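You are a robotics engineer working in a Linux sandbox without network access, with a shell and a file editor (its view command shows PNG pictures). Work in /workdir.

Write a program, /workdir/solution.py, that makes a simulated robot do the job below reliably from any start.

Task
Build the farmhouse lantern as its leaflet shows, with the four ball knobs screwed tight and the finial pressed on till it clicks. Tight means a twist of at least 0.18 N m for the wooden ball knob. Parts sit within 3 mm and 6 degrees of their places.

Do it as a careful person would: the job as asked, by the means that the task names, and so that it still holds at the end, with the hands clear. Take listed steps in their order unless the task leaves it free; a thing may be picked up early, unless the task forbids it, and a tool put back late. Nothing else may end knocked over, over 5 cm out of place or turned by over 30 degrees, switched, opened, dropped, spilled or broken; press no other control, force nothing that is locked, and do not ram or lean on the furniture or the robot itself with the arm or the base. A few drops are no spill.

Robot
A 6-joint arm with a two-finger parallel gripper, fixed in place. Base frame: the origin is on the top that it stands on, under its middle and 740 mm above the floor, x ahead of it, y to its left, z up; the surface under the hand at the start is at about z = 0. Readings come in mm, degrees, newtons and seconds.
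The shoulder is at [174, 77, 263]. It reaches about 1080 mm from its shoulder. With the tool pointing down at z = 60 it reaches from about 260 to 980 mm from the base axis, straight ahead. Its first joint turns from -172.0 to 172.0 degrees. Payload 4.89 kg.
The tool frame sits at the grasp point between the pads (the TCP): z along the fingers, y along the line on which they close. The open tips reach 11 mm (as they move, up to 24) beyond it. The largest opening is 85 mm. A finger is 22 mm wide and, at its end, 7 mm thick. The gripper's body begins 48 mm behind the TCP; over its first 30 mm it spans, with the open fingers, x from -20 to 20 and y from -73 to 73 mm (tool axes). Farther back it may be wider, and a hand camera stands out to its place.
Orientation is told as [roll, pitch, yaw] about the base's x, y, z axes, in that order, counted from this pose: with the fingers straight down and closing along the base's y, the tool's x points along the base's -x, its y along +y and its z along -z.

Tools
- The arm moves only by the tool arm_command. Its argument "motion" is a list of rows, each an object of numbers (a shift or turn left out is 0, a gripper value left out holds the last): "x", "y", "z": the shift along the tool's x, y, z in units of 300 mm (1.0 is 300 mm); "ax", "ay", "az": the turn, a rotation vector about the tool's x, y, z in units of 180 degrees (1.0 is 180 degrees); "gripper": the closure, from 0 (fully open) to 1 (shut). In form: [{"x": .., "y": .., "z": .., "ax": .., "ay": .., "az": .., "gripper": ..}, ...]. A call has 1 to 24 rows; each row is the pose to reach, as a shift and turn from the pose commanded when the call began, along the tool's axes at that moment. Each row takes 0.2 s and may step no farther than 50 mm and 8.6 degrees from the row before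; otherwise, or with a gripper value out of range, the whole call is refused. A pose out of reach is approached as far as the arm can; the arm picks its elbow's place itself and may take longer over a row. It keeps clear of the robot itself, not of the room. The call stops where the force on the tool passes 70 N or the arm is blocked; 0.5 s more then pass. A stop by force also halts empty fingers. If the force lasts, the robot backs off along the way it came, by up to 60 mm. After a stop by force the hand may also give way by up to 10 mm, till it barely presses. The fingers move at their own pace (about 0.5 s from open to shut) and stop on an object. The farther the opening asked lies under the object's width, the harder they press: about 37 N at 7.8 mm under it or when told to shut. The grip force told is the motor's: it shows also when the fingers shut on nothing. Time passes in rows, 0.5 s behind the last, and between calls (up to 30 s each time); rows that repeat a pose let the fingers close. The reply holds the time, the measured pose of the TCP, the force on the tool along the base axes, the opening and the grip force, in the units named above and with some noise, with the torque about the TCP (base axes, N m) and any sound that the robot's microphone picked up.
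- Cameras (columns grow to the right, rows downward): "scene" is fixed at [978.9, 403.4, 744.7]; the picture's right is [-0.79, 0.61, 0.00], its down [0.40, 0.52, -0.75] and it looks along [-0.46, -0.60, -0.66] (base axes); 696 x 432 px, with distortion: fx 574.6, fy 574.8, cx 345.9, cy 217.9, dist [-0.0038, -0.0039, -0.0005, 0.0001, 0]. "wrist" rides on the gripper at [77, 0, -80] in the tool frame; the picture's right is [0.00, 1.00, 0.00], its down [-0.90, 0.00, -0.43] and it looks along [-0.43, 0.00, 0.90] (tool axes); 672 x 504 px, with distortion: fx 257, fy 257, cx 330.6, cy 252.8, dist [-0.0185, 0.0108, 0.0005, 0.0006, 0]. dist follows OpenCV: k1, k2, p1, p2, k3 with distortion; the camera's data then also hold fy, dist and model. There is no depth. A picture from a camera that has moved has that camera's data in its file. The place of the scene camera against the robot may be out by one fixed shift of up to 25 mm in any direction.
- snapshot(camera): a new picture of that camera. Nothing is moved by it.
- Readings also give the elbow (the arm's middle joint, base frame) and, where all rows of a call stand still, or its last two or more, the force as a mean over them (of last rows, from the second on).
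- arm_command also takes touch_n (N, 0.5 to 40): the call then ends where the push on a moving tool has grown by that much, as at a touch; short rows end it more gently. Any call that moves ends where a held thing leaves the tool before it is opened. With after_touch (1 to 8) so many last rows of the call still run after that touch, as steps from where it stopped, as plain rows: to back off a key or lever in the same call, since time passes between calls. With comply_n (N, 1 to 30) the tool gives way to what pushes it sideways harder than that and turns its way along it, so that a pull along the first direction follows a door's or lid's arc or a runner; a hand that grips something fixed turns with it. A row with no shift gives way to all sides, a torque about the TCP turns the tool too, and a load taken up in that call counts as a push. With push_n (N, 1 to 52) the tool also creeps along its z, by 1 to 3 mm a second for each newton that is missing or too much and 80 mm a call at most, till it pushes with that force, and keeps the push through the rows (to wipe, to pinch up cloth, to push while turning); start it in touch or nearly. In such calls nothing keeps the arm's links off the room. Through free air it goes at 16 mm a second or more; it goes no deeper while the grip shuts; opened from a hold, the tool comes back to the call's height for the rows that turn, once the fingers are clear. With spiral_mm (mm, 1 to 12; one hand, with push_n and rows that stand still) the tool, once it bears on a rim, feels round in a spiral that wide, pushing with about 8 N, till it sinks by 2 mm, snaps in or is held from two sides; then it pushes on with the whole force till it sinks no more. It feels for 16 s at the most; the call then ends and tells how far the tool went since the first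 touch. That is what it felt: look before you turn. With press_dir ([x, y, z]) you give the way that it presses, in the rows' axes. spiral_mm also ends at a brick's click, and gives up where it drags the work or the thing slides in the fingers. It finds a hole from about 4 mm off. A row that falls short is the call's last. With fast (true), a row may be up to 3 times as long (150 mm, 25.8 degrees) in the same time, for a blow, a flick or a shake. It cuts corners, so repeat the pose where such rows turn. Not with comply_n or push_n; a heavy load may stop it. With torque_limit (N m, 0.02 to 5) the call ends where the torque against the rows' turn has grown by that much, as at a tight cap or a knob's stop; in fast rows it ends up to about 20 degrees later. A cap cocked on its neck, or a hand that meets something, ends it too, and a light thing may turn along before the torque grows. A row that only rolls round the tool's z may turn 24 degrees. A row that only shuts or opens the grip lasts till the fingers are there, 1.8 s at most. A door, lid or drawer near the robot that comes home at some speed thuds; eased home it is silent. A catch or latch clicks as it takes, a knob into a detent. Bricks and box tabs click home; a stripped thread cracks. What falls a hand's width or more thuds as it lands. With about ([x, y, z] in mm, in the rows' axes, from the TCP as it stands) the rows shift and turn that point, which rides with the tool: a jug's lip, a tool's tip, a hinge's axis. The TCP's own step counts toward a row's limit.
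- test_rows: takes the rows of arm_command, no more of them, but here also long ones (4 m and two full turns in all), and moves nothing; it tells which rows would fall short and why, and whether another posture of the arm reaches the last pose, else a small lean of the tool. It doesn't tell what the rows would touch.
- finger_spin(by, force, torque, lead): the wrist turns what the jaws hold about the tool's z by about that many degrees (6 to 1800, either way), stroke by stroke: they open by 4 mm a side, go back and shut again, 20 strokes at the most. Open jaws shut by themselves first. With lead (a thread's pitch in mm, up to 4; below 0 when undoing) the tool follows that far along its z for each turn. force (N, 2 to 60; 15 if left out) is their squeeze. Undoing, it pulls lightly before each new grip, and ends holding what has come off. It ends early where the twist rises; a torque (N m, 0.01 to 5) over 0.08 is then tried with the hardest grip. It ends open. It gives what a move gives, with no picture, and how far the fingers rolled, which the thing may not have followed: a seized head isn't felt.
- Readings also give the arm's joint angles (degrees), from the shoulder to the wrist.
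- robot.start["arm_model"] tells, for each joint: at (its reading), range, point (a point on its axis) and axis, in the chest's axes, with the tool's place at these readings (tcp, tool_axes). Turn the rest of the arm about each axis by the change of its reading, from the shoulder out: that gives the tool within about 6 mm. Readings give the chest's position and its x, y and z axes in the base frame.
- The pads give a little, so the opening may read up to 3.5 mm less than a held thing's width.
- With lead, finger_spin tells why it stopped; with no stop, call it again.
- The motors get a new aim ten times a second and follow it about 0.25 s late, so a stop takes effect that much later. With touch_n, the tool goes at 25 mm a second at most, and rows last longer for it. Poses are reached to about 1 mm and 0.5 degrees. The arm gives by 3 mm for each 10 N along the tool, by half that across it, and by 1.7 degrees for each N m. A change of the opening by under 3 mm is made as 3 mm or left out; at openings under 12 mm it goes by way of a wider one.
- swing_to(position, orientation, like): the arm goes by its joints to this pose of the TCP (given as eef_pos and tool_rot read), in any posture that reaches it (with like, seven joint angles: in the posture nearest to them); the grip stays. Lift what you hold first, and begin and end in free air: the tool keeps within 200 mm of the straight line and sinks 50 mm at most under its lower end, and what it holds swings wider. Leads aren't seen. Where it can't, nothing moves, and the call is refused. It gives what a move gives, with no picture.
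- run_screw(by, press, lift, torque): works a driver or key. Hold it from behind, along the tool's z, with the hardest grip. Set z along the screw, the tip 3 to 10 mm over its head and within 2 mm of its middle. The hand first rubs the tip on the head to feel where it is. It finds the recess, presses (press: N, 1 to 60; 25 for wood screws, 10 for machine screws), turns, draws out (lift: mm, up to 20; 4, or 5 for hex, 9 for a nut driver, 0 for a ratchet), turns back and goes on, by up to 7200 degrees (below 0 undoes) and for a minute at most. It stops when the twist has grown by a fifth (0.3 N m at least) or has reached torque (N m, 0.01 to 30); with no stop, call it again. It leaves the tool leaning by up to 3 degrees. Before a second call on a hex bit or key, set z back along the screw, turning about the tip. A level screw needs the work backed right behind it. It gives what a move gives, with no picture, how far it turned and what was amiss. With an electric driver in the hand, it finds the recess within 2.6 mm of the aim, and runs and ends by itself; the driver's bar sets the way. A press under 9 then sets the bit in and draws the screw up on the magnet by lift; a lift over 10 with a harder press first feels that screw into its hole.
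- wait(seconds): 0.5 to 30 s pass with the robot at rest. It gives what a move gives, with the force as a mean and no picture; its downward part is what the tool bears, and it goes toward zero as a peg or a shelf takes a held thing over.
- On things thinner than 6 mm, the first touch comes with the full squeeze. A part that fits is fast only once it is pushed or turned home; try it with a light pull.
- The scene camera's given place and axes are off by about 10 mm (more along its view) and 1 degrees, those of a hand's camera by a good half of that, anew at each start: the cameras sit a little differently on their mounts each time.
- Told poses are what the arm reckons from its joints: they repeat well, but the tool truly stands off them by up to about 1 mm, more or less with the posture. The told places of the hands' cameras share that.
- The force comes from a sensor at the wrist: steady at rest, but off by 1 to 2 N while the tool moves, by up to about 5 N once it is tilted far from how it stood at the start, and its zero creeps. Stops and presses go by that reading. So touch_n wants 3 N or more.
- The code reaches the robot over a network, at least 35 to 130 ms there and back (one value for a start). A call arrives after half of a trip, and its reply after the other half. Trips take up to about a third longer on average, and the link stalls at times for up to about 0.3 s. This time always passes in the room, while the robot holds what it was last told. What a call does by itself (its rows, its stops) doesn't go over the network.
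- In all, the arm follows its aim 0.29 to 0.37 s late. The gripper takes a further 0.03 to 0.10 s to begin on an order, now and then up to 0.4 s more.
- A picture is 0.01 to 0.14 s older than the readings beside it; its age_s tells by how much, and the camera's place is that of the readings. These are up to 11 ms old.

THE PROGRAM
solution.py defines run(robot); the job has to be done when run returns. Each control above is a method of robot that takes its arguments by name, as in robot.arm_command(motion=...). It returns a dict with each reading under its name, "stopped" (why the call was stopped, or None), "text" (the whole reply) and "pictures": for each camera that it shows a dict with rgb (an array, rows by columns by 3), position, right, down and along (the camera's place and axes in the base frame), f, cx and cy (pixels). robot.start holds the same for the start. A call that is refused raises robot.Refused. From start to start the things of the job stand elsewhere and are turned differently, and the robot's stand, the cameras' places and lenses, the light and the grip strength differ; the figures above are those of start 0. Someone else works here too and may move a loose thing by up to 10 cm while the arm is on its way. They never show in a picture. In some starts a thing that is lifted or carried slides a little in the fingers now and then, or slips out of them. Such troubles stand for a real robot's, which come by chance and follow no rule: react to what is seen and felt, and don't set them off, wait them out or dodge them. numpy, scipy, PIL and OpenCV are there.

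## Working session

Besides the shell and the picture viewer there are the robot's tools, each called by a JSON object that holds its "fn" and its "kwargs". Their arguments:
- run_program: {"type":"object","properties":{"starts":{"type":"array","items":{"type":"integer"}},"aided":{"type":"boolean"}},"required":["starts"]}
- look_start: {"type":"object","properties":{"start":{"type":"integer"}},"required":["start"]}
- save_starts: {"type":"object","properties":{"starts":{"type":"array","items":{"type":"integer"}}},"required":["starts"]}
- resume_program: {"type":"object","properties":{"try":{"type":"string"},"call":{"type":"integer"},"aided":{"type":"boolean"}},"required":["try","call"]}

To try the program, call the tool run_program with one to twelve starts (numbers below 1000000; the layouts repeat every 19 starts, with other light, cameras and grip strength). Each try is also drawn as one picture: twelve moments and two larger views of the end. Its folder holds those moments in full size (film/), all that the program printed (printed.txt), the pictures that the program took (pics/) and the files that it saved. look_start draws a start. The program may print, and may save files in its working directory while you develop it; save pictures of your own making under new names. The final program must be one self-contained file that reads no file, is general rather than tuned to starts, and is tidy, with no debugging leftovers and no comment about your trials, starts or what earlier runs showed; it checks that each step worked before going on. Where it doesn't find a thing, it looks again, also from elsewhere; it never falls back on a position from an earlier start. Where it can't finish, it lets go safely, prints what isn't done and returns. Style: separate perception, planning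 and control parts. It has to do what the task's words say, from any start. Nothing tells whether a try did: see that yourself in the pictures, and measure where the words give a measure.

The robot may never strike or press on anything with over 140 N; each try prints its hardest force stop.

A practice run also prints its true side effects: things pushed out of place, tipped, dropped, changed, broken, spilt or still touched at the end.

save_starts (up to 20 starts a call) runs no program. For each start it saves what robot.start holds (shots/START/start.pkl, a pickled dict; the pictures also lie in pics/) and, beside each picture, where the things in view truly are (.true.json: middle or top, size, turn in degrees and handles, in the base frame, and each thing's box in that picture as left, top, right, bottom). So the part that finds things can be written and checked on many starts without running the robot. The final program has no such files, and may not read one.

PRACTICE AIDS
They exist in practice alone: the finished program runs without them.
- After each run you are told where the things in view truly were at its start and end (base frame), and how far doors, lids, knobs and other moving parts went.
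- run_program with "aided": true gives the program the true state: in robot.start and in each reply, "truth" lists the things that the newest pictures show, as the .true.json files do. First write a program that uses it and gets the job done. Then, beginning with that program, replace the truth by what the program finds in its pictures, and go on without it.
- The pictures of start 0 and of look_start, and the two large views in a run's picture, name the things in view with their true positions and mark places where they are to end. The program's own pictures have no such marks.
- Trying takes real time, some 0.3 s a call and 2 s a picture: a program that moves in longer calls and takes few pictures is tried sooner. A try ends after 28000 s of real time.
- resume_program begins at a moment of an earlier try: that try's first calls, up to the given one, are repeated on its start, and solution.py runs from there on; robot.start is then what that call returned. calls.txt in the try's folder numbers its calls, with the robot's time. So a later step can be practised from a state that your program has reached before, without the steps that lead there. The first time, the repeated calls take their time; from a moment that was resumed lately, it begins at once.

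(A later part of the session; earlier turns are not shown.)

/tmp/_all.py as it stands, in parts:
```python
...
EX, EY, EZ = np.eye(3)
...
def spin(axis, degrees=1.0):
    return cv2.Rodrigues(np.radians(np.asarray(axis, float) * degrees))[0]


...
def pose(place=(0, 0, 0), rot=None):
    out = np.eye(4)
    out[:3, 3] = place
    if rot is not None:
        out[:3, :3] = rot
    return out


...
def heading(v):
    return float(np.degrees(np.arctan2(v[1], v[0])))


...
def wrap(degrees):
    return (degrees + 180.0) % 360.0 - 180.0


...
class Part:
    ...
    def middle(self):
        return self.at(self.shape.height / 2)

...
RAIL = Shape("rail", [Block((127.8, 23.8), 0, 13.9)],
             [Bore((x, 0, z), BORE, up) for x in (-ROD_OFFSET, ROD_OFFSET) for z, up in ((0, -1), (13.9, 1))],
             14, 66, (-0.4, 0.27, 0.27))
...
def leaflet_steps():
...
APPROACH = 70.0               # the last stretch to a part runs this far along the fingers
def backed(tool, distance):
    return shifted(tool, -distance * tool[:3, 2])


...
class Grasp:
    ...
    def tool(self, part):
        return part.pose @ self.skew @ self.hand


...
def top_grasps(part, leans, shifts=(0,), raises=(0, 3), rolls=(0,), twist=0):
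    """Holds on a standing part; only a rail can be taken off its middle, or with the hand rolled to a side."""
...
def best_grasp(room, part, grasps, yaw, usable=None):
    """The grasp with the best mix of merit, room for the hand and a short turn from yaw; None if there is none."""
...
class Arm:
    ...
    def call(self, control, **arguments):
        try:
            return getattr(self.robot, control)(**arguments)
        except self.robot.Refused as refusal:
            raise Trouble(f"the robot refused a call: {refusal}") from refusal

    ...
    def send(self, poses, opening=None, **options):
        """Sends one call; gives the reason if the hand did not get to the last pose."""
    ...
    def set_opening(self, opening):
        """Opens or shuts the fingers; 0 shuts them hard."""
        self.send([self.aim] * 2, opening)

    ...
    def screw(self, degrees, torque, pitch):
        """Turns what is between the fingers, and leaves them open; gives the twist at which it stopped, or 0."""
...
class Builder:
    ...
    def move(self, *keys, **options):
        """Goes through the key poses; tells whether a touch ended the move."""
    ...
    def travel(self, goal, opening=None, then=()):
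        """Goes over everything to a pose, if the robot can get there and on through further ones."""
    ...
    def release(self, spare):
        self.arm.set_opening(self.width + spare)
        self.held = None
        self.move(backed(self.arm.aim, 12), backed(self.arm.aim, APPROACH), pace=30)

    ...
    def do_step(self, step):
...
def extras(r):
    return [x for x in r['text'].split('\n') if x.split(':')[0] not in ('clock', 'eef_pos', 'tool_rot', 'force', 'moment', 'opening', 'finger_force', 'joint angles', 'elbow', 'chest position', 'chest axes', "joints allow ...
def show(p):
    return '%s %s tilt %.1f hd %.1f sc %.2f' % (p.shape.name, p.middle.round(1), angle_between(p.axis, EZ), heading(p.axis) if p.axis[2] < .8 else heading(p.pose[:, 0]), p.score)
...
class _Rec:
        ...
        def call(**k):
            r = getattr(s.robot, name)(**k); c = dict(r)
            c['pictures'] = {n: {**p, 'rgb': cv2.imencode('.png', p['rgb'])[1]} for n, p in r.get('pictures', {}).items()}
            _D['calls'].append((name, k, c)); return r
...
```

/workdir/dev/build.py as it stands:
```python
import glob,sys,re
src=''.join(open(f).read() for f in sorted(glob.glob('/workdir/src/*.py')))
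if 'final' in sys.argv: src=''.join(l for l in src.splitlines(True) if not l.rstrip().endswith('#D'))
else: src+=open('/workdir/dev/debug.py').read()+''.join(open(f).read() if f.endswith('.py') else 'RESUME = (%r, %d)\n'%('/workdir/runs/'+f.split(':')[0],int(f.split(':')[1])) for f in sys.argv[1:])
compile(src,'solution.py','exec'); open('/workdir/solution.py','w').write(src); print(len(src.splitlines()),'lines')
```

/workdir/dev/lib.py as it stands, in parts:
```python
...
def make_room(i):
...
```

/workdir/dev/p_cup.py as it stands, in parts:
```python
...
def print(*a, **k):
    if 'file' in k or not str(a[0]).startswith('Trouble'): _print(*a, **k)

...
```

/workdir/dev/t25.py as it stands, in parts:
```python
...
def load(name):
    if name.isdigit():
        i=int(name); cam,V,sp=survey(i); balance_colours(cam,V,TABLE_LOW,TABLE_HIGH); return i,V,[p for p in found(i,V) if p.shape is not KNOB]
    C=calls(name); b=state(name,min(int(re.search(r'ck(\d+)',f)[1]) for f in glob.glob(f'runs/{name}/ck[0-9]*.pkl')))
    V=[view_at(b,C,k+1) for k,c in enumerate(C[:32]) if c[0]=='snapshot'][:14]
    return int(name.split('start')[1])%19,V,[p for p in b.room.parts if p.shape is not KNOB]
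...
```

```bash
cd /workdir && cat src/22_search.py
```

```text
class Chart:
    """The views laid flat on level planes over a region: what lies in such a plane is sharp there."""
    STEP = 1.5

    def __init__(self, views, low, high, known=()):
        self.views, self.low = views, np.array(low, float)
        self.depths = [view.depths(known) for view in views]
        x, y = (np.arange(a, b, self.STEP) for a, b in zip(low, high))
        self.grid = np.dstack(np.meshgrid(x, y))
        self._edges, self._tones = {}, {}

    def cell(self, place):
        column, row = np.round((np.asarray(place)[..., :2] - self.low) / self.STEP).astype(int).T
        return np.clip(row, 0, len(self.grid) - 1), np.clip(column, 0, self.grid.shape[1] - 1)

    def layers(self, height):
        """For each view: the window that it sees steeply past the known parts, its tones there and their weight."""
        for view, depths in zip(self.views, self.depths):
            reach = 1.25 * (view.eye[2] - height)
            rows, columns = self.cell([view.eye[:2] - reach, view.eye[:2] + reach])
            window = np.s_[rows[0]:rows[1] + 1, columns[0]:columns[1] + 1]
            grid = self.grid[window]
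            if min(grid.shape[:2]) > 8:
                points = np.dstack([grid, np.full(grid.shape[:2], height)])
                pixels = view.project(points)
                steepness = unit(view.eye - points)[..., 2]
                seen = cv2.erode(view.sample(pixels, view.free), np.ones((5, 5), np.uint8))
                seen &= np.linalg.norm(points - view.eye, axis=2) < view.sample(pixels, depths)
                yield window, view.sample(pixels), (seen * np.maximum(steepness - 0.62, 0) ** 1.5).astype(np.float32)

    def edges(self, height):
        """Edge strength and direction (as a doubled angle), averaged over the views."""
        if height not in self._edges:
            total, weights = np.zeros(self.grid.shape[:2], np.complex64), np.full(self.grid.shape[:2], 0.02, np.float32)
            for window, tones, weight in self.layers(height):
                slope = (cv2.Sobel(tones, -1, 1, 0) + 1j * cv2.Sobel(tones, -1, 0, 1)) / 8
                doubled = (slope ** 2).sum(2)
                total[window] += weight * doubled / (abs(doubled) + 0.045 ** 2)
                weights[window] += weight
            self._edges[height] = total / weights
        return self._edges[height]

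    def tones(self, height):
        """Tones averaged over the views; not a number where nothing was seen."""
        if height not in self._tones:
            total, weights = np.zeros((*self.grid.shape[:2], 3), np.float32), np.zeros((*self.grid.shape[:2], 1), np.float32)
            for window, tones, weight in self.layers(height):
                total[window] += weight[..., None] * tones
                weights[window] += weight[..., None]
            self._tones[height] = total / np.where(weights > 1e-3, weights, np.nan)
        return self._tones[height]

    def matches(self, rest, count):
        """Parts that rest so, at the places where the chart looks most like them."""
        best, which, choices = np.zeros(self.grid.shape[:2], np.float32), np.zeros(self.grid.shape[:2], int), []
        for floor in FLOORS:
            edges = self.edges(5.0 * round((floor + rest.mark) / 5.0))
            for yaw in rest.yaws:
                part = rest.part((0, 0), floor, yaw)
                stencil = self.stencil(part, floor + rest.mark)
                response = cv2.filter2D(edges.real, -1, stencil.real) + cv2.filter2D(edges.imag, -1, stencil.imag)
                which[response > best] = len(choices)
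                best = np.maximum(best, response)
                choices.append((floor, yaw))
        tones = np.nan_to_num(self.tones(5.0 * round((FLOORS[1] + rest.mark) / 5.0)), nan=9.0)
        best *= rest.shape.resembles(cv2.blur(tones, (int(0.5 * rest.width / self.STEP) | 1,) * 2))
        apart = int(rest.width / self.STEP) | 1
        rows, columns = np.nonzero((best == cv2.dilate(best, np.ones((apart, apart)))) & (best > 0.12))
        order = np.argsort(-best[rows, columns])[:count]
        return [rest.part(self.grid[cell], *choices[which[cell]]) for cell in zip(rows[order], columns[order])]

    def stencil(self, part, height):
        """The part's outline near that height as seen from above, drawn the way edges() draws edges."""
        points, tangents = part.edges((30.0, 20.0, 3000.0))
        keep = (abs(points[:, 2] - height) < 9) & (abs(tangents[:, 2]) < 0.7)
        half = int(abs(points[keep, :2]).max() / self.STEP) + 4
        stencil = np.zeros((2 * half + 1, 2 * half + 1), np.complex64)
        columns, rows = (np.round(points[keep, :2] / self.STEP).astype(int) + half).T
        np.add.at(stencil, (rows, columns), np.exp(2j * np.arctan2(tangents[keep, 0], -tangents[keep, 1])) / keep.sum())
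        return ndimage.gaussian_filter(stencil, 0.7)


class Cloud:
    """The air over a region, marked where the views show a shape's colour that no known part accounts for."""
    STEP, HEIGHT = 5.0, 150.0

    def __init__(self, shape, views, low, high, known):
        self.shape, self.low = shape, np.array([*low, 0.0])
        self.grid = np.stack(np.meshgrid(*(np.arange(a, b, self.STEP) for a, b in zip(self.low, (*high, self.HEIGHT))),
                                         indexing="ij"), -1)
        points = self.grid.reshape(len(self.grid), -1, 3)
        pro, contra = np.zeros((2, *points.shape[:2]))
        for view in views:
            pixels, far = view.project(points), np.linalg.norm(points - view.eye, axis=2)
            shown = view.sees(pixels) & (far < view.sample(pixels, view.depths(known)))
            rivals = np.max([likeness(view.tones, tone) for tone in (TABLE_TONE, MAT_TONE)], axis=0)
            alike = view.sample(pixels, (shape.resembles(view.tones) > np.maximum(rivals, 0.05)).astype(np.float32))
            pro += shown * alike * (view.sample(pixels, view.depths([part for part in known if part.shape is shape])) > 5e3)
            contra += shown * (1 - alike)
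        self.marked = ((pro > 1.5) & (contra < 0.6)).reshape(self.grid.shape[:3])
        self.merit = ndimage.gaussian_filter((pro - 1.5 * contra).reshape(self.grid.shape[:3]), 0.6)

    def matches(self, count):
        """Parts in any attitude that fill the marked patches of about their size."""
        labels, _ = ndimage.label(self.marked)
        sizes = np.bincount(labels.ravel())[1:] / len(self.shape.surface)
        patches = [label + 1 for label in np.argsort(abs(np.log(sizes / 0.6))) if 0.1 < sizes[label] < 3][:count]
        return [self.filled(self.grid[labels == label].mean(0)) for label in patches]

    def filled(self, place):
        """The part that takes in the most marked air near a place, by a search that narrows round its best guesses."""
        random, middle = np.random.default_rng(0), self.shape.height / 2 * EZ
        points = random.permutation(self.shape.surface)[:120] - middle
        rots, places = Rotation.from_quat(random.normal(size=(600, 4))), np.tile(place, (600, 1))
        for spread in np.geomspace(12, 1, 12):
            rots = Rotation.from_rotvec(random.normal(0, spread, (600, 3)), degrees=True) * rots
            places = places + random.normal(0, spread / 1.5, (600, 3))
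            cells = (np.einsum("nij,kj->ink", rots.as_matrix(), points) + (places - self.low).T[..., None]) / self.STEP
            best = np.repeat(np.argsort(-ndimage.map_coordinates(self.merit, cells, order=1, cval=-4).mean(1))[:30], 20)
            rots, places = rots[best], places[best]
        return Part(self.shape, pose(places[0], rots[0].as_matrix()) @ pose(-middle))


def balance_colours(camera, views, low, high):
    """Takes the grey mat as the measure of all colours."""
    tones = Chart(views, low, high).tones(FLOORS[1]).reshape(-1, 3)
    tones = tones[np.isfinite(tones[:, 0])]
    warmth = tones[:, 1] + tones[:, 2]
    greys = tones[warmth < np.percentile(warmth, 40)]
    light, red, yellow = np.median(greys[greys[:, 0] > np.median(greys[:, 0]) - 0.15], axis=0)
    camera.cast = camera.cast + np.float32(light + np.array([2 * red + yellow, yellow - red, -red - 2 * yellow]) / 3)
    for view in views:
        view.refresh()


def best_views(part, views, count=5):
    """The views that show the part largest."""
    corners = part.middle + 0.6 * part.shape.radius * np.array([EX, -EX, EY, -EY, 0 * EZ])
    showing = [view for view in views if view.sees(view.project(corners)).sum() >= 4]
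    return sorted(showing, key=lambda view: np.linalg.norm(view.eye - part.middle))[:count]


def colour_match(part, views, others=()):
    """How well the colour inside the part's outline suits its shape (0 to 1)."""
    tones = []
    for view in views:
        points = visible_outline(part, view, others)[0]
        if len(points) >= 6:
            points = (points + points[np.arange(len(points)) * 7 % len(points)]) / 2
            pixels = view.project(points[part.distance(points) < 0.5])
            if len(pixels):
                tones.append(view.sample(pixels)[view.sees(pixels)])
    return float(part.shape.resembles(np.median(np.vstack(tones), axis=0))) if tones else 0.0


def shadow_depth(knob, views):
    """How much darker the floor is close round a knob than a little farther out."""
    ring, depths = np.array([level(way) for way in range(0, 360, 10)]), []
    for view in views:
        near, far = (knob.middle + radius * ring - KNOB.radius * EZ for radius in (14, 30))
        shown = np.linalg.norm(np.cross(unit(near - view.eye), knob.middle - view.eye), axis=1) > KNOB.radius + 1.5
        near, far = view.project(near), view.project(far)
        depths += list((view.sample(far) - view.sample(near))[shown & view.sees(near) & view.sees(far), 0])
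    return np.percentile(depths or [0], 35)


def likelihood(part, views, others):
    """How well a part's colour, and a knob's shadow, bear out its outline (0 to 1)."""
    shadow = np.clip(0.6 + 2.5 * shadow_depth(part, views), 0.6, 1) if part.shape is KNOB else 1
    return shadow * colour_match(part, views, others) ** 0.25


def overlaps(first, second):
    return bool(min(first.distance(second.middle[None])[0] - min(second.shape.radius, 12),
                    second.distance(first.middle[None])[0] - min(first.shape.radius, 12)) < -5
                or np.linalg.norm((first.middle - second.middle)[:2]) < 15)


def tidied(part):
    """The same part in a plainer frame: right way up where both ends are alike; if round, square or with y level."""
    if part.shape in (RAIL, SPINDLE) and part.axis[2] < 0:
        part = Part(part.shape, part.pose @ pose((0, 0, part.shape.height), spin(EX, 180)), part.score)
    if part.shape in GRIPS and GRIPS[part.shape].turns is ROUND:
        square = np.radians(part.tilt) * part.shape.radius < 3.5 and np.radians(part.tilt) * part.shape.height < 8
        rot = np.eye(3) if square else spin(EZ, heading(part.axis)) @ spin(EY, part.tilt)
        part = part.turned(rot @ part.pose[:3, :3].T, part.middle)
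    return part


def rocked(part):
    """Ways in which a roughly fitted part may truly lie, flat or rocked by the mat's edge."""
    along = level(heading(part.pose[:3, 0] if abs(part.pose[2, 0]) < 0.7 else part.axis))
    rocks = [spin(np.cross(EZ, way), side * np.degrees(9 / np.ptp(part.surface @ way)))
             for way in (along, np.cross(EZ, along)) for side in (-1, 1)]
    pivot = np.array([*part.middle[:2], 15.0])
    return [part.turned(rock, pivot).moved(pose(lift * EZ)) for rock in [np.eye(3)] + rocks for lift in (0, -4, 4)]


def knob_fits(knob, views, others):
    """Fits of a knob on each facet on which it can rest, on the table and on the mat."""
    for floor in FLOORS:
        rough = fit(resting(KNOB, np.eye(3), (*knob.middle[:2], floor)), views, stiffness((4, 4, 0.3), 2), (12, 6, 3), others)
        for roll in (0, 90, 132, 180):
            for yaw in range(0, 360, 30 if roll % 180 else 360):
                guess = resting(KNOB, spin(EZ, yaw) @ spin(EY, roll), (*rough.middle[:2], floor))
                yield fit(guess, views, stiffness((3, 3, 0.4), (1.5, 1.5, 8)), (6, 3, 2), others)


def flame_first(candle, views):
    """A lying candle's outline is nearly the same either way round; the colour of its flame tells which it is."""
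    def glow(part):
        return sum(likeness(view.sample(view.project(part.at(FLAME)[None])), FLAME_TONE)[0] for view in views)

    return max(candle, candle.turned(spin(candle.pose[:3, 1], 180), candle.at(WAX / 2)), key=glow)


def right_way_up(cup, views):
    """A cup's outline is nearly the same either way up; the hole in its foot shows when it is upside down."""
    hole = Shape("hole", [Lathe([(0, 0), (CUP_HOLE, 0), (CUP_HOLE, 0.2), (0, 0.2)], spacing=1.5)], [], 0.2, CUP_HOLE, CUP.tone)
    upright, upturned = sorted((cup, cup.turned(spin(cup.pose[:3, 0], 180), cup.middle)), key=lambda option: option.tilt)
    seen = fit(Part(hole, upturned.pose), views, stiffness(2, 0.5), (4, 2, 2))
    return upturned if seen.score > 0.4 else upright


def is_grounded(part):
    return FLOORS[0] - 4 < part.surface[:, 2].min() < FLOORS[1] + (7 if part.shape is BASE else 3)


def examine(part, views, others):
    """The best fit of a part near its last known pose, in views from several sides."""
    if part.shape is KNOB:
        fits = knob_fits(part, views, others)
    else:
        rough = fit(part, views, stiffness(4, 2), (10, 5, 3), others)
        if part.shape is CANDLE and part.tilt > STANDING:
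            rough = flame_first(rough, views)
        if part.shape is CUP and abs(part.tilt - 90) > 45:
            rough = right_way_up(rough, views)
        fits = (fit(guess, views, stiffness(4, 5), (6, 3, 2), others) for guess in rocked(rough))
    best = max(fits, key=lambda option: option.score * (1 if is_grounded(option) else 0.7))
    best.score *= likelihood(best, views, others)
    return tidied(best)


def credible(part):
    """Whether the part's fit is good enough to believe in it; a bare wooden knob is faint on a wooden table."""
    return part.score > (0.33 if part.shape is KNOB else 0.45)


def fit_stray(guess, views, others):
    """The best fit of a part that may lean on something; its patch of colour tells little of how it is turned."""
    def best_of(guesses, spans):
        return max((fit(option, views, stiffness(8, 12), spans, others) for option in guesses), key=lambda option: option.score)

    if guess.shape in (RAIL, ROOF):
        rolls = range(0, 180, 30) if guess.shape is RAIL else (0, -8, 8)
        turns = [spin(guess.pose[:3, 0], roll) for roll in rolls]
    else:
        turns = [align(guess.axis, spin(EZ, yaw) @ spin(EY, tilt) @ EZ) for yaw in range(0, 360, 30) for tilt in (40, 75)]
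    best = best_of((guess.turned(turn, guess.middle).moved(pose(lift * EZ)) for turn in turns for lift in (-6, 4)), (12, 7, 3))
    if guess.shape is not ROOF:
        along = best.pose[:3, 0 if guess.shape is RAIL else 2]
        best = best_of((best.moved(pose(shift * along)) for shift in (0, -10, 10, -20, 20)), (10, 6, 3, 2))
    best.score *= likelihood(best, views, others)
    return best


def resting_candidates(views, low, high, wanted, known):
    chart = Chart(views, low, high, known)
    for rest in RESTS:
        for guess in chart.matches(rest, wanted[rest.shape] + 3) if wanted.get(rest.shape) else ():
            if not any(overlaps(guess, other) for other in known):
                near = best_views(guess, views)
                part = fit(guess, near, stiffness(5.0, (5.0, 5.0, 8.0)), (6, 4, 2, 2), known)
                if part.shape is CUP:
                    part = fit(right_way_up(part, near), near, stiffness(3, 3), (3, 2), known)
                part.score *= likelihood(part, near, known)
                yield part


def stray_candidates(views, low, high, wanted, known):
    """The larger parts can come to rest on or against other things; their colours give them away."""
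    for shape in filter(wanted.get, (RAIL, ROOF, CANDLE, SPINDLE)):
        for guess in Cloud(shape, views, low, high, known).matches(wanted[shape] + 2):
            part = fit_stray(guess, views, known)
            if all(other.distance(part.middle[None])[0] > 2 for other in known):
                yield part


def find_parts(views, low, high, wanted, known=()):
    """Searches a region for so many parts of each wanted shape, apart from the known ones."""
    candidates = list(resting_candidates(views, low, high, wanted, known))
    if known:
        plain = {part.shape for part in candidates if part.score > 0.65 and wanted[part.shape] == 1}
        candidates += stray_candidates(views, low, high, {shape: wanted[shape] for shape in wanted.keys() - plain}, known)
    found = []
    for part in sorted(candidates, key=lambda candidate: -candidate.score):
        if (part.score > 0.3 and sum(other.shape is part.shape for other in found) < wanted[part.shape]
                and not any(overlaps(part, other) for other in found)):
            found.append(part)
    return [tidied(part) for part in found]


def find_base(base, steps, views, others):
    """The base with these steps built on it, as the views show it; it may have rocked or have been moved."""
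    lantern = Assembly([Part(BASE, np.eye(4))] + [Part(step.shape, step.seat) for step in steps])

    def fitted(frame):
        rocks = [np.zeros(3)] + [3 * level(way) for way in range(0, 360, 90)]
        return max((fit(Part(lantern, frame).turned(spin(rock), frame[:3, 3]), views, stiffness(5, 4), (12, 7, 4, 2, 2), others)
                    for rock in rocks), key=lambda option: option.score)

    best = fitted(base.pose)
    if best.score < 0.45:
        rim = max([SLAB_TOP] + [step.seat[2, 3] + ROOF_PLATE for step in steps if step.shape is ROOF])
        chart = Chart(views, base.middle[:2] - 240, base.middle[:2] + 240)
        for match in chart.matches(Rest(lantern, 0, lantern.height / 2, rim, 20, range(0, 90, 3)), 3):
            turn = 90 * round((heading(base.pose[:3, 0]) - heading(match.pose[:3, 0])) / 90)
            best = max(best, fitted(match.pose @ pose(rot=spin(EZ, turn))), key=lambda option: option.score)
    return Part(BASE, best.pose, best.score)


def fit_held_knob(knob, view):
    """A knob's outline does not show how it has swung in the hand, and its grain must not pass for that outline."""
    bold = Part(replace(KNOB, contrast=0.05), view.tool @ knob.pose)
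    doubts = stiffness((3, 1, 1.5), (0.7, 0.3, 0.7), view.tool)
    fits = (fit(bold.moved(pose(view.tool[:3, :3] @ (x, 0, z))), [view], doubts) for x in (0, -3, 3) for z in (0, 4, 8))
    best = max(fits, key=lambda option: option.score - 0.01 * np.linalg.norm(option.middle - bold.middle))
    return Part(KNOB, best.pose, best.score)


def fit_held(part, view):
    """A part in the hand (given in the tool's frame) as a view shows it; it may have slid or swung between the pads."""
    if part.shape is KNOB:
        return fit_held_knob(part, view)
    doubts = stiffness((3, 1, 1.5), (0.7, 3, 0.7), view.tool)
    best = fit(part.moved(view.tool), [view], doubts, (14, 7, 4, 2, 2))
    if best.score < 0.6:
        pads = (0, 0, tip_reach(view.opening) - 8)
        for swing, sink in itertools.product((0, -9, 9, -18, 18), (0, 6)):
            other = fit(part.turned(spin(EY, swing), pads).moved(view.tool @ pose(sink * EZ)), [view], doubts, (14, 7, 4, 2, 2))
            best = other if other.score > best.score + 0.05 else best
    return best


def find_pin(pin, view, others):
    """A pin on the roof, as a view shows it within a few mm of its place."""
    guesses = (pin.moved(pose((x, y, 0))) for x in (0, -2.5, 2.5) for y in (0, -2.5, 2.5))
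    return max((fit(guess, [view], stiffness((1.5, 1.5, 0.05), 0.05), (4, 2, 2), others) for guess in guesses),
               key=lambda option: option.score)


def find_threaded(seat, rises, views, others):
    """A part that is on its rods or its pin, at about one of these heights over its seat; None if it is not seen."""
    best = max((fit(seat.moved(pose(rise * seat.axis)), views, stiffness((1, 1, 4), 2, seat.pose), (8, 4, 2, 2), others)
                for rise in rises), key=lambda option: option.score)
    trace("placed %.2f" % best.score, (inv(seat.pose) @ best.pose)[:3, 3], angle_between(best.axis, seat.axis))  #D
    if views: sketch(views[-1], [best], others, views[:-1])  #D
    return best if best.score > 0.42 and np.linalg.norm(np.cross(best.middle - seat.middle, seat.axis)) < 4 else None
```

```bash
cd /workdir && cat > dev/p_tight.py <<'EOF'

def _bld(self):
    steps = leaflet_steps()
    self.do_step(steps[19])
    room, arm = self.room, self.arm
    for step in steps[15:19]:
        built = room.built; room.built = [s for s in built if not np.allclose(s.seat, step.seat)]
        seat = room.seat(step)
        grasp = best_grasp(room, seat, top_grasps(seat, (0,)), arm.yaw)
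        seated, self.width = grasp.tool(seat), grasp.width
        self.travel(backed(seated, APPROACH), grasp.opening, [seated])
        self.move(seated, pace=10, touch_n=5)
        arm.set_opening(0)
        y0, m = arm.yaw, []
        arm.send([arm.aim] * 3); m0 = arm.reply['moment'][2]
        for k in range(6):
            arm.send([arm.aim @ pose(rot=spin(EZ, 2))] * 3)
            m.append((round(wrap(arm.yaw - y0), 1), round(arm.reply['moment'][2] - m0, 3)))
            if abs(m[-1][1]) > 0.3: break
        print('knob', m)
        self.release(14)
        room.built = built
Builder.build = _bld
EOF
python dev/build.py 030_start100:564 dev/p_tight.py; grep -n "spin" runs/030_start100/log.txt | cut -c1-420 | head -4
```

```text
2430 lines
29:spindle [ 226.9 -330.6   48.6] tilt 0.0 hd 0.0 sc 0.79
33:spindle [ 292.3 -401.5   48.8] tilt 0.0 hd 0.0 sc 0.78
34:spindle [ 590.6 -459.5   49.4] tilt 0.0 hd -0.0 sc 0.70
35:spindle [ 529.5 -401.7   49.2] tilt 0.0 hd 0.0 sc 0.75
```

{"fn": "resume_program", "kwargs": {"try": "030_start100", "call": 564, "aided": true}}

```text
start 100: the program ran to its end; ended at 1090 s after 103 calls; force stops 6, the hardest at 70 N; side effects: none; picture: runs/045_start100/film.png
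truly, at the start (base frame, mm): slate lantern base middle [430.0, -255.0, 98.0], turned -180.0 degrees; candle cup middle [686.0, -432.0, 20.0], turned -88.0 degrees; flameless candle middle [407.0, -425.0, 51.0], turned 149.0 degrees; lantern rail middle [262.0, -117.0, 13.0], turned 18.0 degrees; lantern rail middle [593.0, -52.0, 7.0], turned -85.0 degrees; lantern rail middle [245.0, -227.0, 16.0], turned -179.0 degrees; lantern rail middle [713.0, -49.0, 7.0], turned 36.0 degrees; white spindle middle [291.0, -401.0, 49.0], turned 5.0 degrees; white spindle middle [528.0, -402.0, 49.0], turned 164.0 degrees; white spindle middle [226.0, -330.0, 49.0], turned -55.0 degrees; white spindle middle [589.0, -460.0, 49.0], turned 86.0 degrees; lantern rail middle [245.0, -284.0, 16.0], turned -180.0 degrees; lantern rail middle [615.0, -284.0, 16.0], turned 176.0 degrees; lantern rail middle [170.0, -388.0, 16.0], turned -87.0 degrees; lantern rail middle [615.0, -341.0, 16.0], turned 175.0 degrees; lantern roof middle [-12.0, -360.0, 36.0], turned 113.0 degrees
truly, at the end (base frame, mm): slate lantern base middle [431.0, -254.0, 98.0], turned 180.0 degrees; candle cup middle [431.0, -255.0, 42.0], turned -88.0 degrees; flameless candle middle [432.0, -255.0, 85.0], turned 119.0 degrees; lantern rail middle [431.0, -304.0, 160.0], turned 0.0 degrees; lantern rail middle [381.0, -255.0, 52.0], turned -90.0 degrees; lantern rail middle [430.0, -204.0, 160.0], turned 180.0 degrees; lantern rail middle [481.0, -254.0, 146.0], turned 90.0 degrees; white spindle middle [380.0, -204.0, 99.0], turned 8.0 degrees; white spindle middle [481.0, -205.0, 99.0], turned -54.0 degrees; white spindle middle [481.0, -304.0, 99.0], turned 86.0 degrees; lantern rail middle [431.0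, -204.0, 38.0], turned -180.0 degrees; lantern rail middle [480.0, -255.0, 52.0], turned -90.0 degrees; lantern rail middle [431.0, -305.0, 38.0], turned 180.0 degrees; lantern roof middle [431.0, -254.0, 195.0], turned 90.0 degrees; wooden ball knob middle [481.0, -204.0, 190.0], turned 159.0 degrees; wooden ball knob middle [834.0, -158.0, 24.0], turned 89.0 degrees
knob [(-1.7, 0.19), (-3.5, 0.14), (-5.6, 0.12), (-7.4, 0.1), (-9.7, 0.08), (-11.6, 0.06)]
knob [(-1.9, 0.09), (-4.0, 0.08), (-6.0, 0.02), (-8.2, 0.04), (-9.9, 0.06), (-12.1, 0.04)]
knob [(-2.0, 0.01), (-4.0, 0.02), (-6.1, 0.02), (-8.2, 0.02), (-10.2, -0.01), (-12.3, 0.01)]
knob [(-2.0, 0.01), (-4.0, 0.05), (-6.0, 0.03), (-8.1, -0.01), (-10.0, 0.02), (-12.1, 0.02)]
The lantern is built.
```

View /workdir/runs/045_start100/film.png

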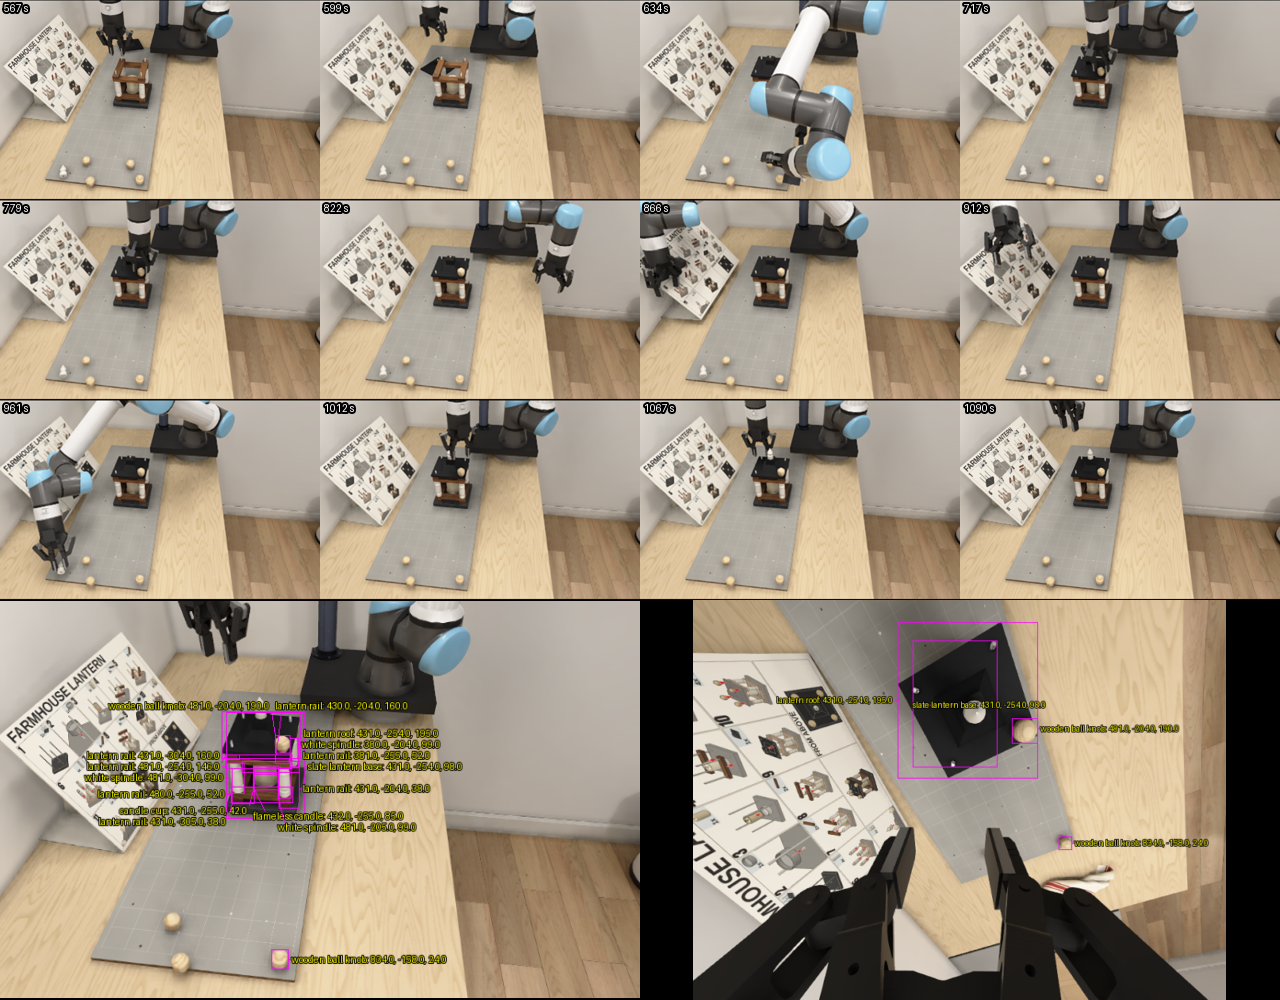

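```bash
cd /workdir && grep -n "\] spin\|=====\|plan knob" runs/030_start100/log.txt | cut -c1-330 | tail -24; echo; cut -c1-230 runs/045_start100/log.txt | grep -v "^\[[0-9]*\] rows 3 None" | head -50
```

```text
332:[350] ===== 13 rail [  0. -50. 144.] clock 508.4
372:[396] ===== 14 roof [  0.   0. 158.] clock 566.7
409:[438] ===== 15 knob [ 50.  50. 166.] clock 623.1
414:[447] plan knob [ 782.7 -197.3   24.2] tilt 0.0 hd 0.0 sc 0.69 merit 14 lean 0 None
429:[462] spin 1440 0.26 [ 480.5 -204.4  211. ] -189.91 F [0.3, -0.5, -0.3] M [0.08, 0.05, 0.03] op 41.6 None ['fingers rolled: 1120.0', 'strokes: 7']
431:[464] spin 1440 0.26 [ 481.1 -203.9  208.3] -190.1 F [-0.2, -0.7, -0.3] M [0.1, -0.04, 0.02] op 41.6 None ['fingers rolled: 900.0', 'strokes: 6']
433:[466] spin 1440 0.26 [ 481.2 -203.7  207.5] -148.2 F [-0.3, -0.4, 0.3] M [0.07, -0.03, 0.02] op 41.6 the twist at the wrist rose to the torque asked for ['fingers rolled: 145.0', 'strokes: 3']
437:[469] ===== 16 knob [-50.  50. 166.] clock 806.4
442:[478] plan knob [ 788.3 -351.    23.9] tilt 0.0 hd -0.0 sc 0.72 merit 14 lean 0 None
457:[493] spin 1440 0.26 [ 380.8 -203.7  212.1] -199.5 F [-0.1, -0.2, 0.4] M [0.03, -0.02, 0.01] op 41.6 None ['fingers rolled: 890.0', 'strokes: 6']
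459:[495] spin 1440 0.26 [ 380.4 -203.3  209.6] -199.9 F [-0.2, -0.6, 0.2] M [0.09, -0.06, 0.03] op 41.6 None ['fingers rolled: 900.0', 'strokes: 6']
461:[497] spin 1440 0.26 [ 379.6 -202.6  207.8] -23.8 F [-0.2, -0.7, 0.0] M [0.11, -0.01, -0.01] op 41.6 the twist at the wrist rose to the torque asked for ['fingers rolled: 624.0', 'strokes: 9']
465:[500] ===== 17 knob [-50. -50. 166.] clock 1041.3
470:[509] plan knob [ 834.9 -156.5   24.2] tilt 0.0 hd -0.0 sc 0.74 merit 14 lean 0 None
485:[524] spin 1440 0.26 [ 379.9 -303.1  209.4] -209.8 F [-0.3, -0.3, 0.2] M [0.08, -0.02, 0.01] op 41.6 None ['fingers rolled: 1140.0', 'strokes: 7']
487:[526] spin 1440 0.26 [ 379.4 -303.4  206.4] -210.0 F [0.3, -0.6, -0.4] M [0.09, 0.05, 0.02] op 41.6 None ['fingers rolled: 900.0', 'strokes: 6']
489:[528] spin 1440 0.26 [ 379.5 -303.8  205.9] -70.8 F [0.1, -0.2, -0.1] M [0.04, 0.03, 0.03] op 41.6 None ['fingers rolled: 356.0', 'strokes: 8']
491:[530] spin 1440 0.26 [ 378.7 -303.7  205.5] -15.2 F [-0.3, -0.2, -0.1] M [0.04, -0.01, 0.01] op 41.6 the twist at the wrist rose to the torque asked for ['fingers rolled: 404.0', 'strokes: 7']
495:[533] ===== 18 knob [ 50. -50. 166.] clock 1330.3
500:[542] plan knob [ 859.  -312.5   24.1] tilt 0.0 hd -0.0 sc 0.64 merit 14 lean 0 None
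515:[557] spin 1440 0.26 [ 478.9 -303.   211.6] -199.1 F [-0.1, -0.3, 0.0] M [0.06, -0.01, 0.01] op 41.6 None ['fingers rolled: 1070.0', 'strokes: 7']
517:[559] spin 1440 0.26 [ 479.1 -303.5  208.4] -199.1 F [-0.1, -0.4, 0.1] M [0.08, 0.0, 0.01] op 41.6 None ['fingers rolled: 900.0', 'strokes: 6']
519:[561] spin 1440 0.26 [ 479.  -303.1  207.7] -25.0 F [0.0, -0.3, 0.1] M [0.03, 0.01, 0.03] op 42.0 the twist at the wrist rose to the torque asked for ['fingers rolled: 234.0', 'strokes: 5']
523:[564] ===== 19 finial [  0.   0. 206.] clock 1531.8

[566] rows 14 85.3 {} [ 597.4 -534.4  298.4] err [-233.93 -118.75  148.9    15.02  -24.94  -23.48] F [-2.0, 1.2, -0.7] op 85.2 None 
[569] rows 14 85.3 {} [ 831.3 -372.3  141.8] err [-0.03 -0.66  0.06 -0.12 -0.13 -0.05] F [-0.4, -0.8, 0.1] op 85.2 None 
[570] examine finial [ 831.3 -415.6   20.8] tilt 88.0 hd -156.0 sc 0.74 -> finial [ 831.3 -415.8   20.3] tilt 89.0 hd -156.1 sc 0.76 2
[570] plan finial [ 831.3 -415.8   20.3] tilt 89.0 hd -156.1 sc 0.76 merit 17 lean 39 finial [ 703.5 -321.5   30. ] tilt 0.0 hd -150.0 sc 0.00
[572] rows 20 40 {} [ 785.2 -436.8   90.4] err [-0.26 -0.65  0.25 -0.07 -0.04 -0.09] F [-1.8, 1.8, -0.4] op 40.0 None 
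[573] pregrasp finial [ 831.3 -415.8   20.3] tilt 89.0 hd -156.1 sc 0.76 -> finial [ 832.1 -415.    20.3] tilt 89.2 hd -156.0 sc 0.63
[575] rows 5 None {'touch_n': 5} [ 827.1 -417.9   36.3] err [ 0.24 -0.64  0.23  0.11 -0.06  0.01] F [-2.5, 2.1, -0.1] op 40.0 None 
[576] rows 2 0 {} [ 827.  -417.9   36.3] err [ 0.08 -0.48  0.18  0.05 -0.03  0.  ] F [-2.2, 1.8, 0.0] op 21.6 None 
[577] gripped 0.49 21.6 [-1.05  0.5  -0.86]
[578] rows 5 None {} [ 826.8 -417.8   60.6] err [-0.12 -0.38 -0.52  0.05 -0.03  0.  ] F [-2.3, 2.0, -1.1] op 21.6 None 
[580] rows 19 None {} [ 717.7 -314.2   65.9] err [ 0.38 -0.68 -0.11 -0.27  0.21  0.25] F [2.1, -4.5, 2.2] op 21.6 None 
[581] rows 7 None {'touch_n': 4} [ 717.7 -313.    35.2] err [ 0.38  0.52  3.19 -0.18 -0.2  -0.3 ] F [2.3, -4.1, 2.9] op 21.6 stopped in row 7: the force on the tool changed by as much as was asked; the commanded pose now lies on t
[581] down [ 0.38  0.52 -0.81]
[582] rows 2 31.6 {} [ 717.7 -313.    35.1] err [ 0.   0.  -0.1  0.  -0.   0. ] F [1.9, -3.9, 2.7] op 32.0 None 
[583] rows 5 None {} [ 763.6 -286.8   80.7] err [-0.16 -0.32 -0.05  0.   -0.    0.  ] F [1.6, -4.0, 1.9] op 32.0 None 
[585] rows 10 85.3 {} [ 703.2 -321.4  159.1] err [-0.3   0.1   0.43 -0.19  0.12 -0.  ] F [0.5, -0.8, -0.5] op 84.8 None 
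[588] rows 8 85.3 {} [ 757.8 -267.7  134.4] err [ 0.82  0.32  0.31 -0.05 -0.18 -0.14] F [1.1, -2.9, 1.1] op 84.8 None 
[589] examine finial [ 703.5 -321.5   30. ] tilt 0.0 hd -0.0 sc 1.00 -> finial [ 704.8 -320.4   31.1] tilt 0.0 hd -0.0 sc 0.62 2
[589] plan finial [ 704.8 -320.4   31.1] tilt 0.0 hd -0.0 sc 0.62 merit 14 lean 0 None
[591] rows 9 40 {} [ 705.3 -321.   108.1] err [ 0.46 -0.65 -0.67  0.09  0.05 -0.1 ] F [0.5, -0.5, 0.2] op 40.8 None 
[592] pregrasp finial [ 704.8 -320.4   31.1] tilt 0.0 hd -0.0 sc 0.62 -> finial [ 705.3 -320.4   31. ] tilt 0.2 hd 0.0 sc 0.65
[594] rows 5 None {'touch_n': 5} [ 705.2 -320.3   38.5] err [-0.06  0.06 -0.13  0.2   0.23 -0.1 ] F [0.2, -0.5, 0.1] op 40.8 None 
[595] rows 2 0 {} [ 705.2 -320.2   38.5] err [-0.04  0.14 -0.1  -0.43  0.04 -0.05] F [0.4, -0.9, 0.3] op 22.0 None 
[596] gripped 0.79 22.0 [ 0.03  0.58 -0.51]
[597] rows 5 None {} [ 705.  -320.4   63.6] err [-0.24 -0.06 -0.   -0.43  0.04 -0.05] F [0.0, -0.7, -0.6] op 22.0 None 
[599] rows 15 None {} [ 428.  -253.4  277.8] err [-0.7  -0.85 -1.27 -0.12 -0.04  0.01] F [0.2, -0.5, 0.1] op 22.0 None 
[601] pin 0.78 [0.01 0.09 0.  ]
[601] sight held 0.81 [-0.    0.52 28.02] [ 0.12  0.52 -0.47] [ 0.47  0.1  -0.  ] base 0.68 [ 2.62 -0.63  0.16] [ 0.01  0.21 -0.32]
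[602] rows 4 None {} [ 431.6 -254.2  255.9] err [-0.41 -0.34  0.15 -0.02 -0.19  0.33] F [-0.2, -0.5, 0.2] op 22.0 None 
[603] rows 5 None {'touch_n': 5} [ 431.6 -254.5  250. ] err [-0.35 -0.61  9.25 -0.02 -0.19  0.33] F [0.4, -0.9, -0.3] op 22.0 stopped in row 4: the force on the tool changed by as much as was asked; the commanded pose now lies on 
[603] left 7.24 rise 8.0 short 0 [-0.3  -0.64  7.24]
[604] rows 22 None {} [ 431.5 -254.4  248.2] err [-0.09  0.08  0.7   0.   -0.    0.  ] F [0.0, -0.3, -0.1] op 22.0 None 
[605] left 1.74 rise 8.0 short 0 [-0.63 -0.4   1.74]
[606] rows 2 32.0 {} [ 431.2 -254.3  244.5] err [ 0.  0.  0. -0. -0.  0.] F [0.1, -0.5, -0.4] op 32.0 None 
[607] rows 5 None {} [ 431.4 -254.9  314.4] err [ 0.06 -0.12 -0.1  -0.   -0.    0.  ] F [0.0, -0.5, -0.9] op 32.0 None 
[609] rows 3 5.0 {} [ 432.2 -252.8  318.4] err [ 0.26  0.28  0.    0.04 -0.15 -0.  ] F [-0.1, -1.2, -0.6] op 6.0 None 
[611] rows 12 None {'touch_n': 20} [ 432.6 -253.7  276.6] err [ 0.89 -0.53 13.2  -0.42  0.05  0.  ] F [-1.0, 1.3, 5.3] op 5.2 stopped in row 12: the force on the tool changed by as much as was asked; the commanded pose now lies on
[611] pressed 20 [-0.45 -0.89  1.8 ]
[612] rows 4 30 {} [ 432.1 -253.6  285.8] err [ 0.29 -0.47 -2.6   0.12  0.12 -0.  ] F [-0.3, -0.5, -0.4] op 30.0 None 
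[614] placed 0.76 [ 0.1  -0.06 -0.19] 1.11
[616] rows 6 46 {} [ 482.  -203.3  277.2] err [ 0.29 -0.22 -1.45 -0.01 -0.06 -0.07] F [-0.3, -0.5, -0.1] op 46.0 None 
[617] rows 8 None {'touch_n': 5} [ 481.5 -203.3  207.7] err [ 0.08 -0.1  -0.95 -0.01 -0.06 -0.07] F [0.4, -0.6, 0.4] op 46.0 None 
[618] rows 2 0 {} [ 481.6 -203.4  208. ] err [ 0.16 -0.18 -0.41  0.05 -0.12 -0.04] F [1.2, -1.4, 0.3] op 28.0 None 
[626] rows 2 42 {} [ 481.8 -203.3  207.8] err [ 0.36 -0.08 -0.61  0.07 -0.11 -0.14] F [-0.2, -0.8, 0.5] op 42.8 None 
[627] rows 5 None {} [ 481.5 -203.2  277.9] err [-0.19 -0.1  -0.51  0.16 -0.08 -0.14] F [0.2, -0.5, -0.6] op 42.8 None 
[629] rows 9 46 {} [ 381.5 -203.2  278.9] err [-0.21  0.01 -0.17 -0.05  0.01  0.13] F [0.0, -0.6, 0.5] op 46.8 None 
[630] rows 8 None {'touch_n': 5} [ 381.1 -203.9  208.4] err [-0.32 -0.58 -0.67 -0.05  0.01  0.23] F [0.0, -0.5, 0.5] op 46.8 None 
[631] rows 2 0 {} [ 381.2 -203.4  208.5] err [-0.14  0.07 -0.4  -0.02  0.    0.01] F [0.0, -0.4, 0.7] op 5.2 None 
[639] rows 2 42 {} [ 381.2 -203.7  210.6] err [-0.14 -0.23  1.7   0.07 -0.11 -0.09] F [-0.2, -0.4, -0.3] op 42.0 None 
[640] rows 5 None {} [ 381.2 -203.4  278.6] err [-0.43 -0.08 -0.3   0.07 -0.11 -0.09] F [-0.2, -0.5, -0.9] op 42.0 None 
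```

```bash
cd /workdir && cat > dev/p_tight.py <<'EOF'

_bld0 = Builder.build
def _bld(self):
    _bld0(self)
    steps = leaflet_steps()
    room, arm = self.room, self.arm
    def angle(seat):
        t = arm.call("snapshot", camera="wrist").get('truth', [])
        t = [k for k in (t['things'] if isinstance(t, dict) else t) if 'knob' in str(k.get('name', k)) and np.linalg.norm(np.array(k['middle']) - seat.middle) < 12]
        return t[0] if t else None
    for step in steps[15:19]:
        built = room.built; room.built = [s for s in built if not np.allclose(s.seat, step.seat)]
        seat = room.seat(step)
        grasp = best_grasp(room, seat, top_grasps(seat, (0,)), arm.yaw)
        seated, self.width = grasp.tool(seat), grasp.width
        self.travel(backed(seated, APPROACH), grasp.opening, [seated])
        a = angle(seat)
        self.move(seated, pace=10, touch_n=5)
        got = arm.screw(180, 0.18, 1.0); said = extras(arm.reply)
        self.release(14)
        b = angle(seat)
        key = lambda k: k and ({n: v for n, v in k.items() if 'turn' in n}, k['middle'][2])
        print('knob', key(a), key(b), got, said)
        room.built = built
Builder.build = _bld
EOF
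python - <<'EOF'
import json
t=json.load(open('/workdir/shots/0/pics/000_scene.true.json'))['things']; print(t[0])
EOF
grep -n "truth" dev/p_drop.py | head -3; python dev/build.py dev/p_tight.py; cat /tmp/s1.txt /tmp/s2.txt | awk 'NF>5' | cut -c1-200; cat /tmp/s1.txt /tmp/s2.txt | wc -l
```

```text
{'name': 'slate lantern base', 'centre': [479.0, -76.0, 94.0], 'size': [150.0, 150.0, 178.0], 'yaw': 58.0, 'tilt': 3, 'foot_top_z': [-1.0, 188.0], 'box': [354, 183, 457, 321]}
2431 lines
61 44s [ 427. -176.] 13:raTOW>
65 38s [483. -49.] 13:raNOPLAN(rail [ 143.  -106.5   16. ] tilt 0.0 hd -109.2 sc 0.80) 19:fiSHOVE>>
107 30s [ 382. -102.] 19:fiSHOVE>>
108 52s [ 431. -211.] 13:raTOW
110 58s [ 486. -114.] 2:raNOPLAN(rail [ 662.8 -124.    21. ] tilt 89.2 hd 166.7 sc 0.80) 13:raNOPLAN(rail [ 158.4 -113.4   16. ] tilt 0.0 hd 88.9 sc 0.80)
23
```

```bash
cd /workdir && sed -i "s/k\['middle'\]/k['centre']/g; s/({n: v for n, v in k.items() if 'turn' in n}, /(k['yaw'], /" dev/p_tight.py && python dev/build.py dev/p_tight.py; sleep 560; cat /tmp/s1.txt /tmp/s2.txt | wc -l
```

```text
2431 lines
60
```

```bash
sleep 570; cat /tmp/s1.txt /tmp/s2.txt | wc -l
```

```text
93
```

```bash
sleep 400; cat /tmp/s1.txt /tmp/s2.txt | wc -l; cat /tmp/s1.txt /tmp/s2.txt | grep ":" | cut -c1-220
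```

```text
100
61 44s [ 427. -176.] 13:raTOW>
65 38s [483. -49.] 13:raNOPLAN(rail [ 143.  -106.5   16. ] tilt 0.0 hd -109.2 sc 0.80) 19:fiSHOVE>>
71 54s [ 448. -248.] 13:raTOW>
92 51s [ 358. -281.] 11:raTOW
100 27s [438. -72.] 12:raNOPLAN(rail [275.7 -81.9  12. ] tilt 89.4 hd 89.1 sc 0.80)
105 72s [451. -58.] 11:raTOW 12:raTOW
107 30s [ 382. -102.] 19:fiSHOVE>>
108 52s [ 431. -211.] 13:raTOW
110 58s [ 486. -114.] 2:raNOPLAN(rail [ 662.8 -124.    21. ] tilt 89.2 hd 166.7 sc 0.80) 13:raNOPLAN(rail [ 158.4 -113.4   16. ] tilt 0.0 hd 88.9 sc 0.80)
116 67s [ 457. -165.] 10:raTOW
123 41s [415. -73.] 13:raNOPLAN(rail [ 165.2 -115.5   16. ] tilt 0.0 hd 88.9 sc 0.80)
128 59s [ 388. -119.] 11:raNOPLAN(rail [ 143.  -116.5   16. ] tilt 0.0 hd 73.9 sc 0.80)
133 48s [ 431. -279.] 13:raTOW>
134 27s [ 428. -245.] 19:fiSHOVE>
135 24s [ 436. -259.] 13:raSHOVE>
136 54s [ 383. -175.] 13:raTOW>
147 37s [ 444. -253.] 13:raNOPLAN(rail [163.2 -98.   16. ] tilt 0.0 hd 88.9 sc 0.80)
```

```bash
cd /workdir && cat > dev/t68.py <<'EOF'
exec(open('/workdir/dev/lib.py').read())
out=[]
for i in range(19):
    r=make_room(i)
    for p in r.loose:
        S=p.surface; d=np.hypot(np.maximum(S[:,0]-152,0),np.maximum(-218-S[:,1],0)).min()
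        if d<70: out.append((round(d),i,p.shape.name,p.middle.round(),round(p.tilt),round(heading(p.pose[:3,0]))))
for o in sorted(out,key=lambda o:o[0]): print(*o)
print('on edge:')
for i in range(19):
    r=make_room(i)
    for p in r.loose:
        if p.shape is RAIL and p.tilt>45: print(i,show(p),r.base.middle.round())
EOF
export OMP_NUM_THREADS=1 OPENBLAS_NUM_THREADS=1; python dev/t68.py; grep -n "itertools.product((-ROD" src_bak10/31_plans.py
```

```text
0 14 rail [ 193. -228.   15.] 0 1
8 11 rail [ 173. -119.   14.] 7 89
20 0 rail [  78. -278.   15.] 1 27
27 10 rail [ 243. -227.   17.] 0 1
27 12 rail [ 243. -228.   16.] 0 1
27 12 rail [ 243. -170.   16.] 0 2
27 13 rail [ 243. -227.   15.] 0 1
27 13 rail [ 243. -170.   15.] 1 2
28 1 rail [ 244. -170.   15.] 2 2
28 2 rail [ 245. -170.   14.] 0 2
28 5 rail [ 244. -227.   15.] 1 1
28 16 rail [ 244. -170.   16.] 1 2
28 18 rail [ 244. -227.   16.] 0 1
29 2 rail [ 245. -228.   14.] 1 1
29 7 rail [ 245. -227.   15.] 0 1
29 7 rail [ 245. -170.   15.] 1 2
29 8 rail [ 245. -228.   16.] 0 1
29 9 rail [ 245. -227.   15.] 1 1
29 9 rail [ 245. -170.   14.] 2 2
33 12 roof [  46. -345.   37.] 0 39
34 15 rail [ 250. -232.   14.] 0 1
38 7 roof [  56. -348.   36.] 0 33
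40 14 spindle [ 102. -270.   48.] 0 0
40 17 roof [  70. -341.   39.] 1 16
44 5 rail [ 261. -117.   12.] 11 18
44 10 roof [  50. -356.   38.] 0 40
44 11 roof [  43. -331.   36.] 0 2
47 15 roof [  84. -334.   36.] 0 2
50 14 rail [ 217. -137.   14.] 0 93
51 7 rail [ 250. -276.   15.] 1 170
52 1 rail [ 268. -212.   15.] 0 177
52 3 rail [ 262. -195.   15.] 1 37
54 1 roof [  63. -366.   37.] 0 53
54 11 rail [ 196. -283.   15.] 0 1
55 5 roof [ -13. -361.   35.] 6 23
56 0 rail [ 272. -157.   15.] 2 2
56 14 rail [ 193. -285.   15.] 0 0
57 0 rail [ 273. -214.   15.] 0 1
57 3 rail [ 274. -113.    6.] 1 176
57 4 rail [ 274. -216.   15.] 0 5
61 1 rail [ 244. -284.   16.] 1 0
61 3 rail [ 244. -284.   16.] 0 0
61 5 rail [ 244. -284.   15.] 1 0
61 8 rail [ 245. -284.   15.] 1 0
61 10 rail [ 243. -284.   17.] 1 0
61 12 rail [ 243. -285.   16.] 1 0
61 13 rail [ 243. -284.   16.] 0 0
61 16 rail [ 245. -284.   16.] 1 0
61 18 rail [ 244. -284.   15.] 0 0
62 2 rail [ 245. -285.   15.] 0 0
62 9 rail [ 246. -284.   15.] 0 0
65 9 roof [  -9. -363.   34.] 6 78
67 11 rail [268. -83.  11.] 6 128
68 15 rail [ 250. -289.   14.] 0 0
70 3 spindle [ 137. -300.   49.] 0 0
on edge:
15 rail [ 702.6 -123.6   10.8] tilt 89.2 hd 89.8 sc 0.71 [432. -90.  92.]
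16 rail [ 290.8 -115.2   12.6] tilt 89.4 hd 89.1 sc 0.70 [ 430. -255.   98.]
227:    for end, way, turn in itertools.product((-ROD_OFFSET, ROD_OFFSET), range(0, 360, 20), range(45, 360, 90)):
```

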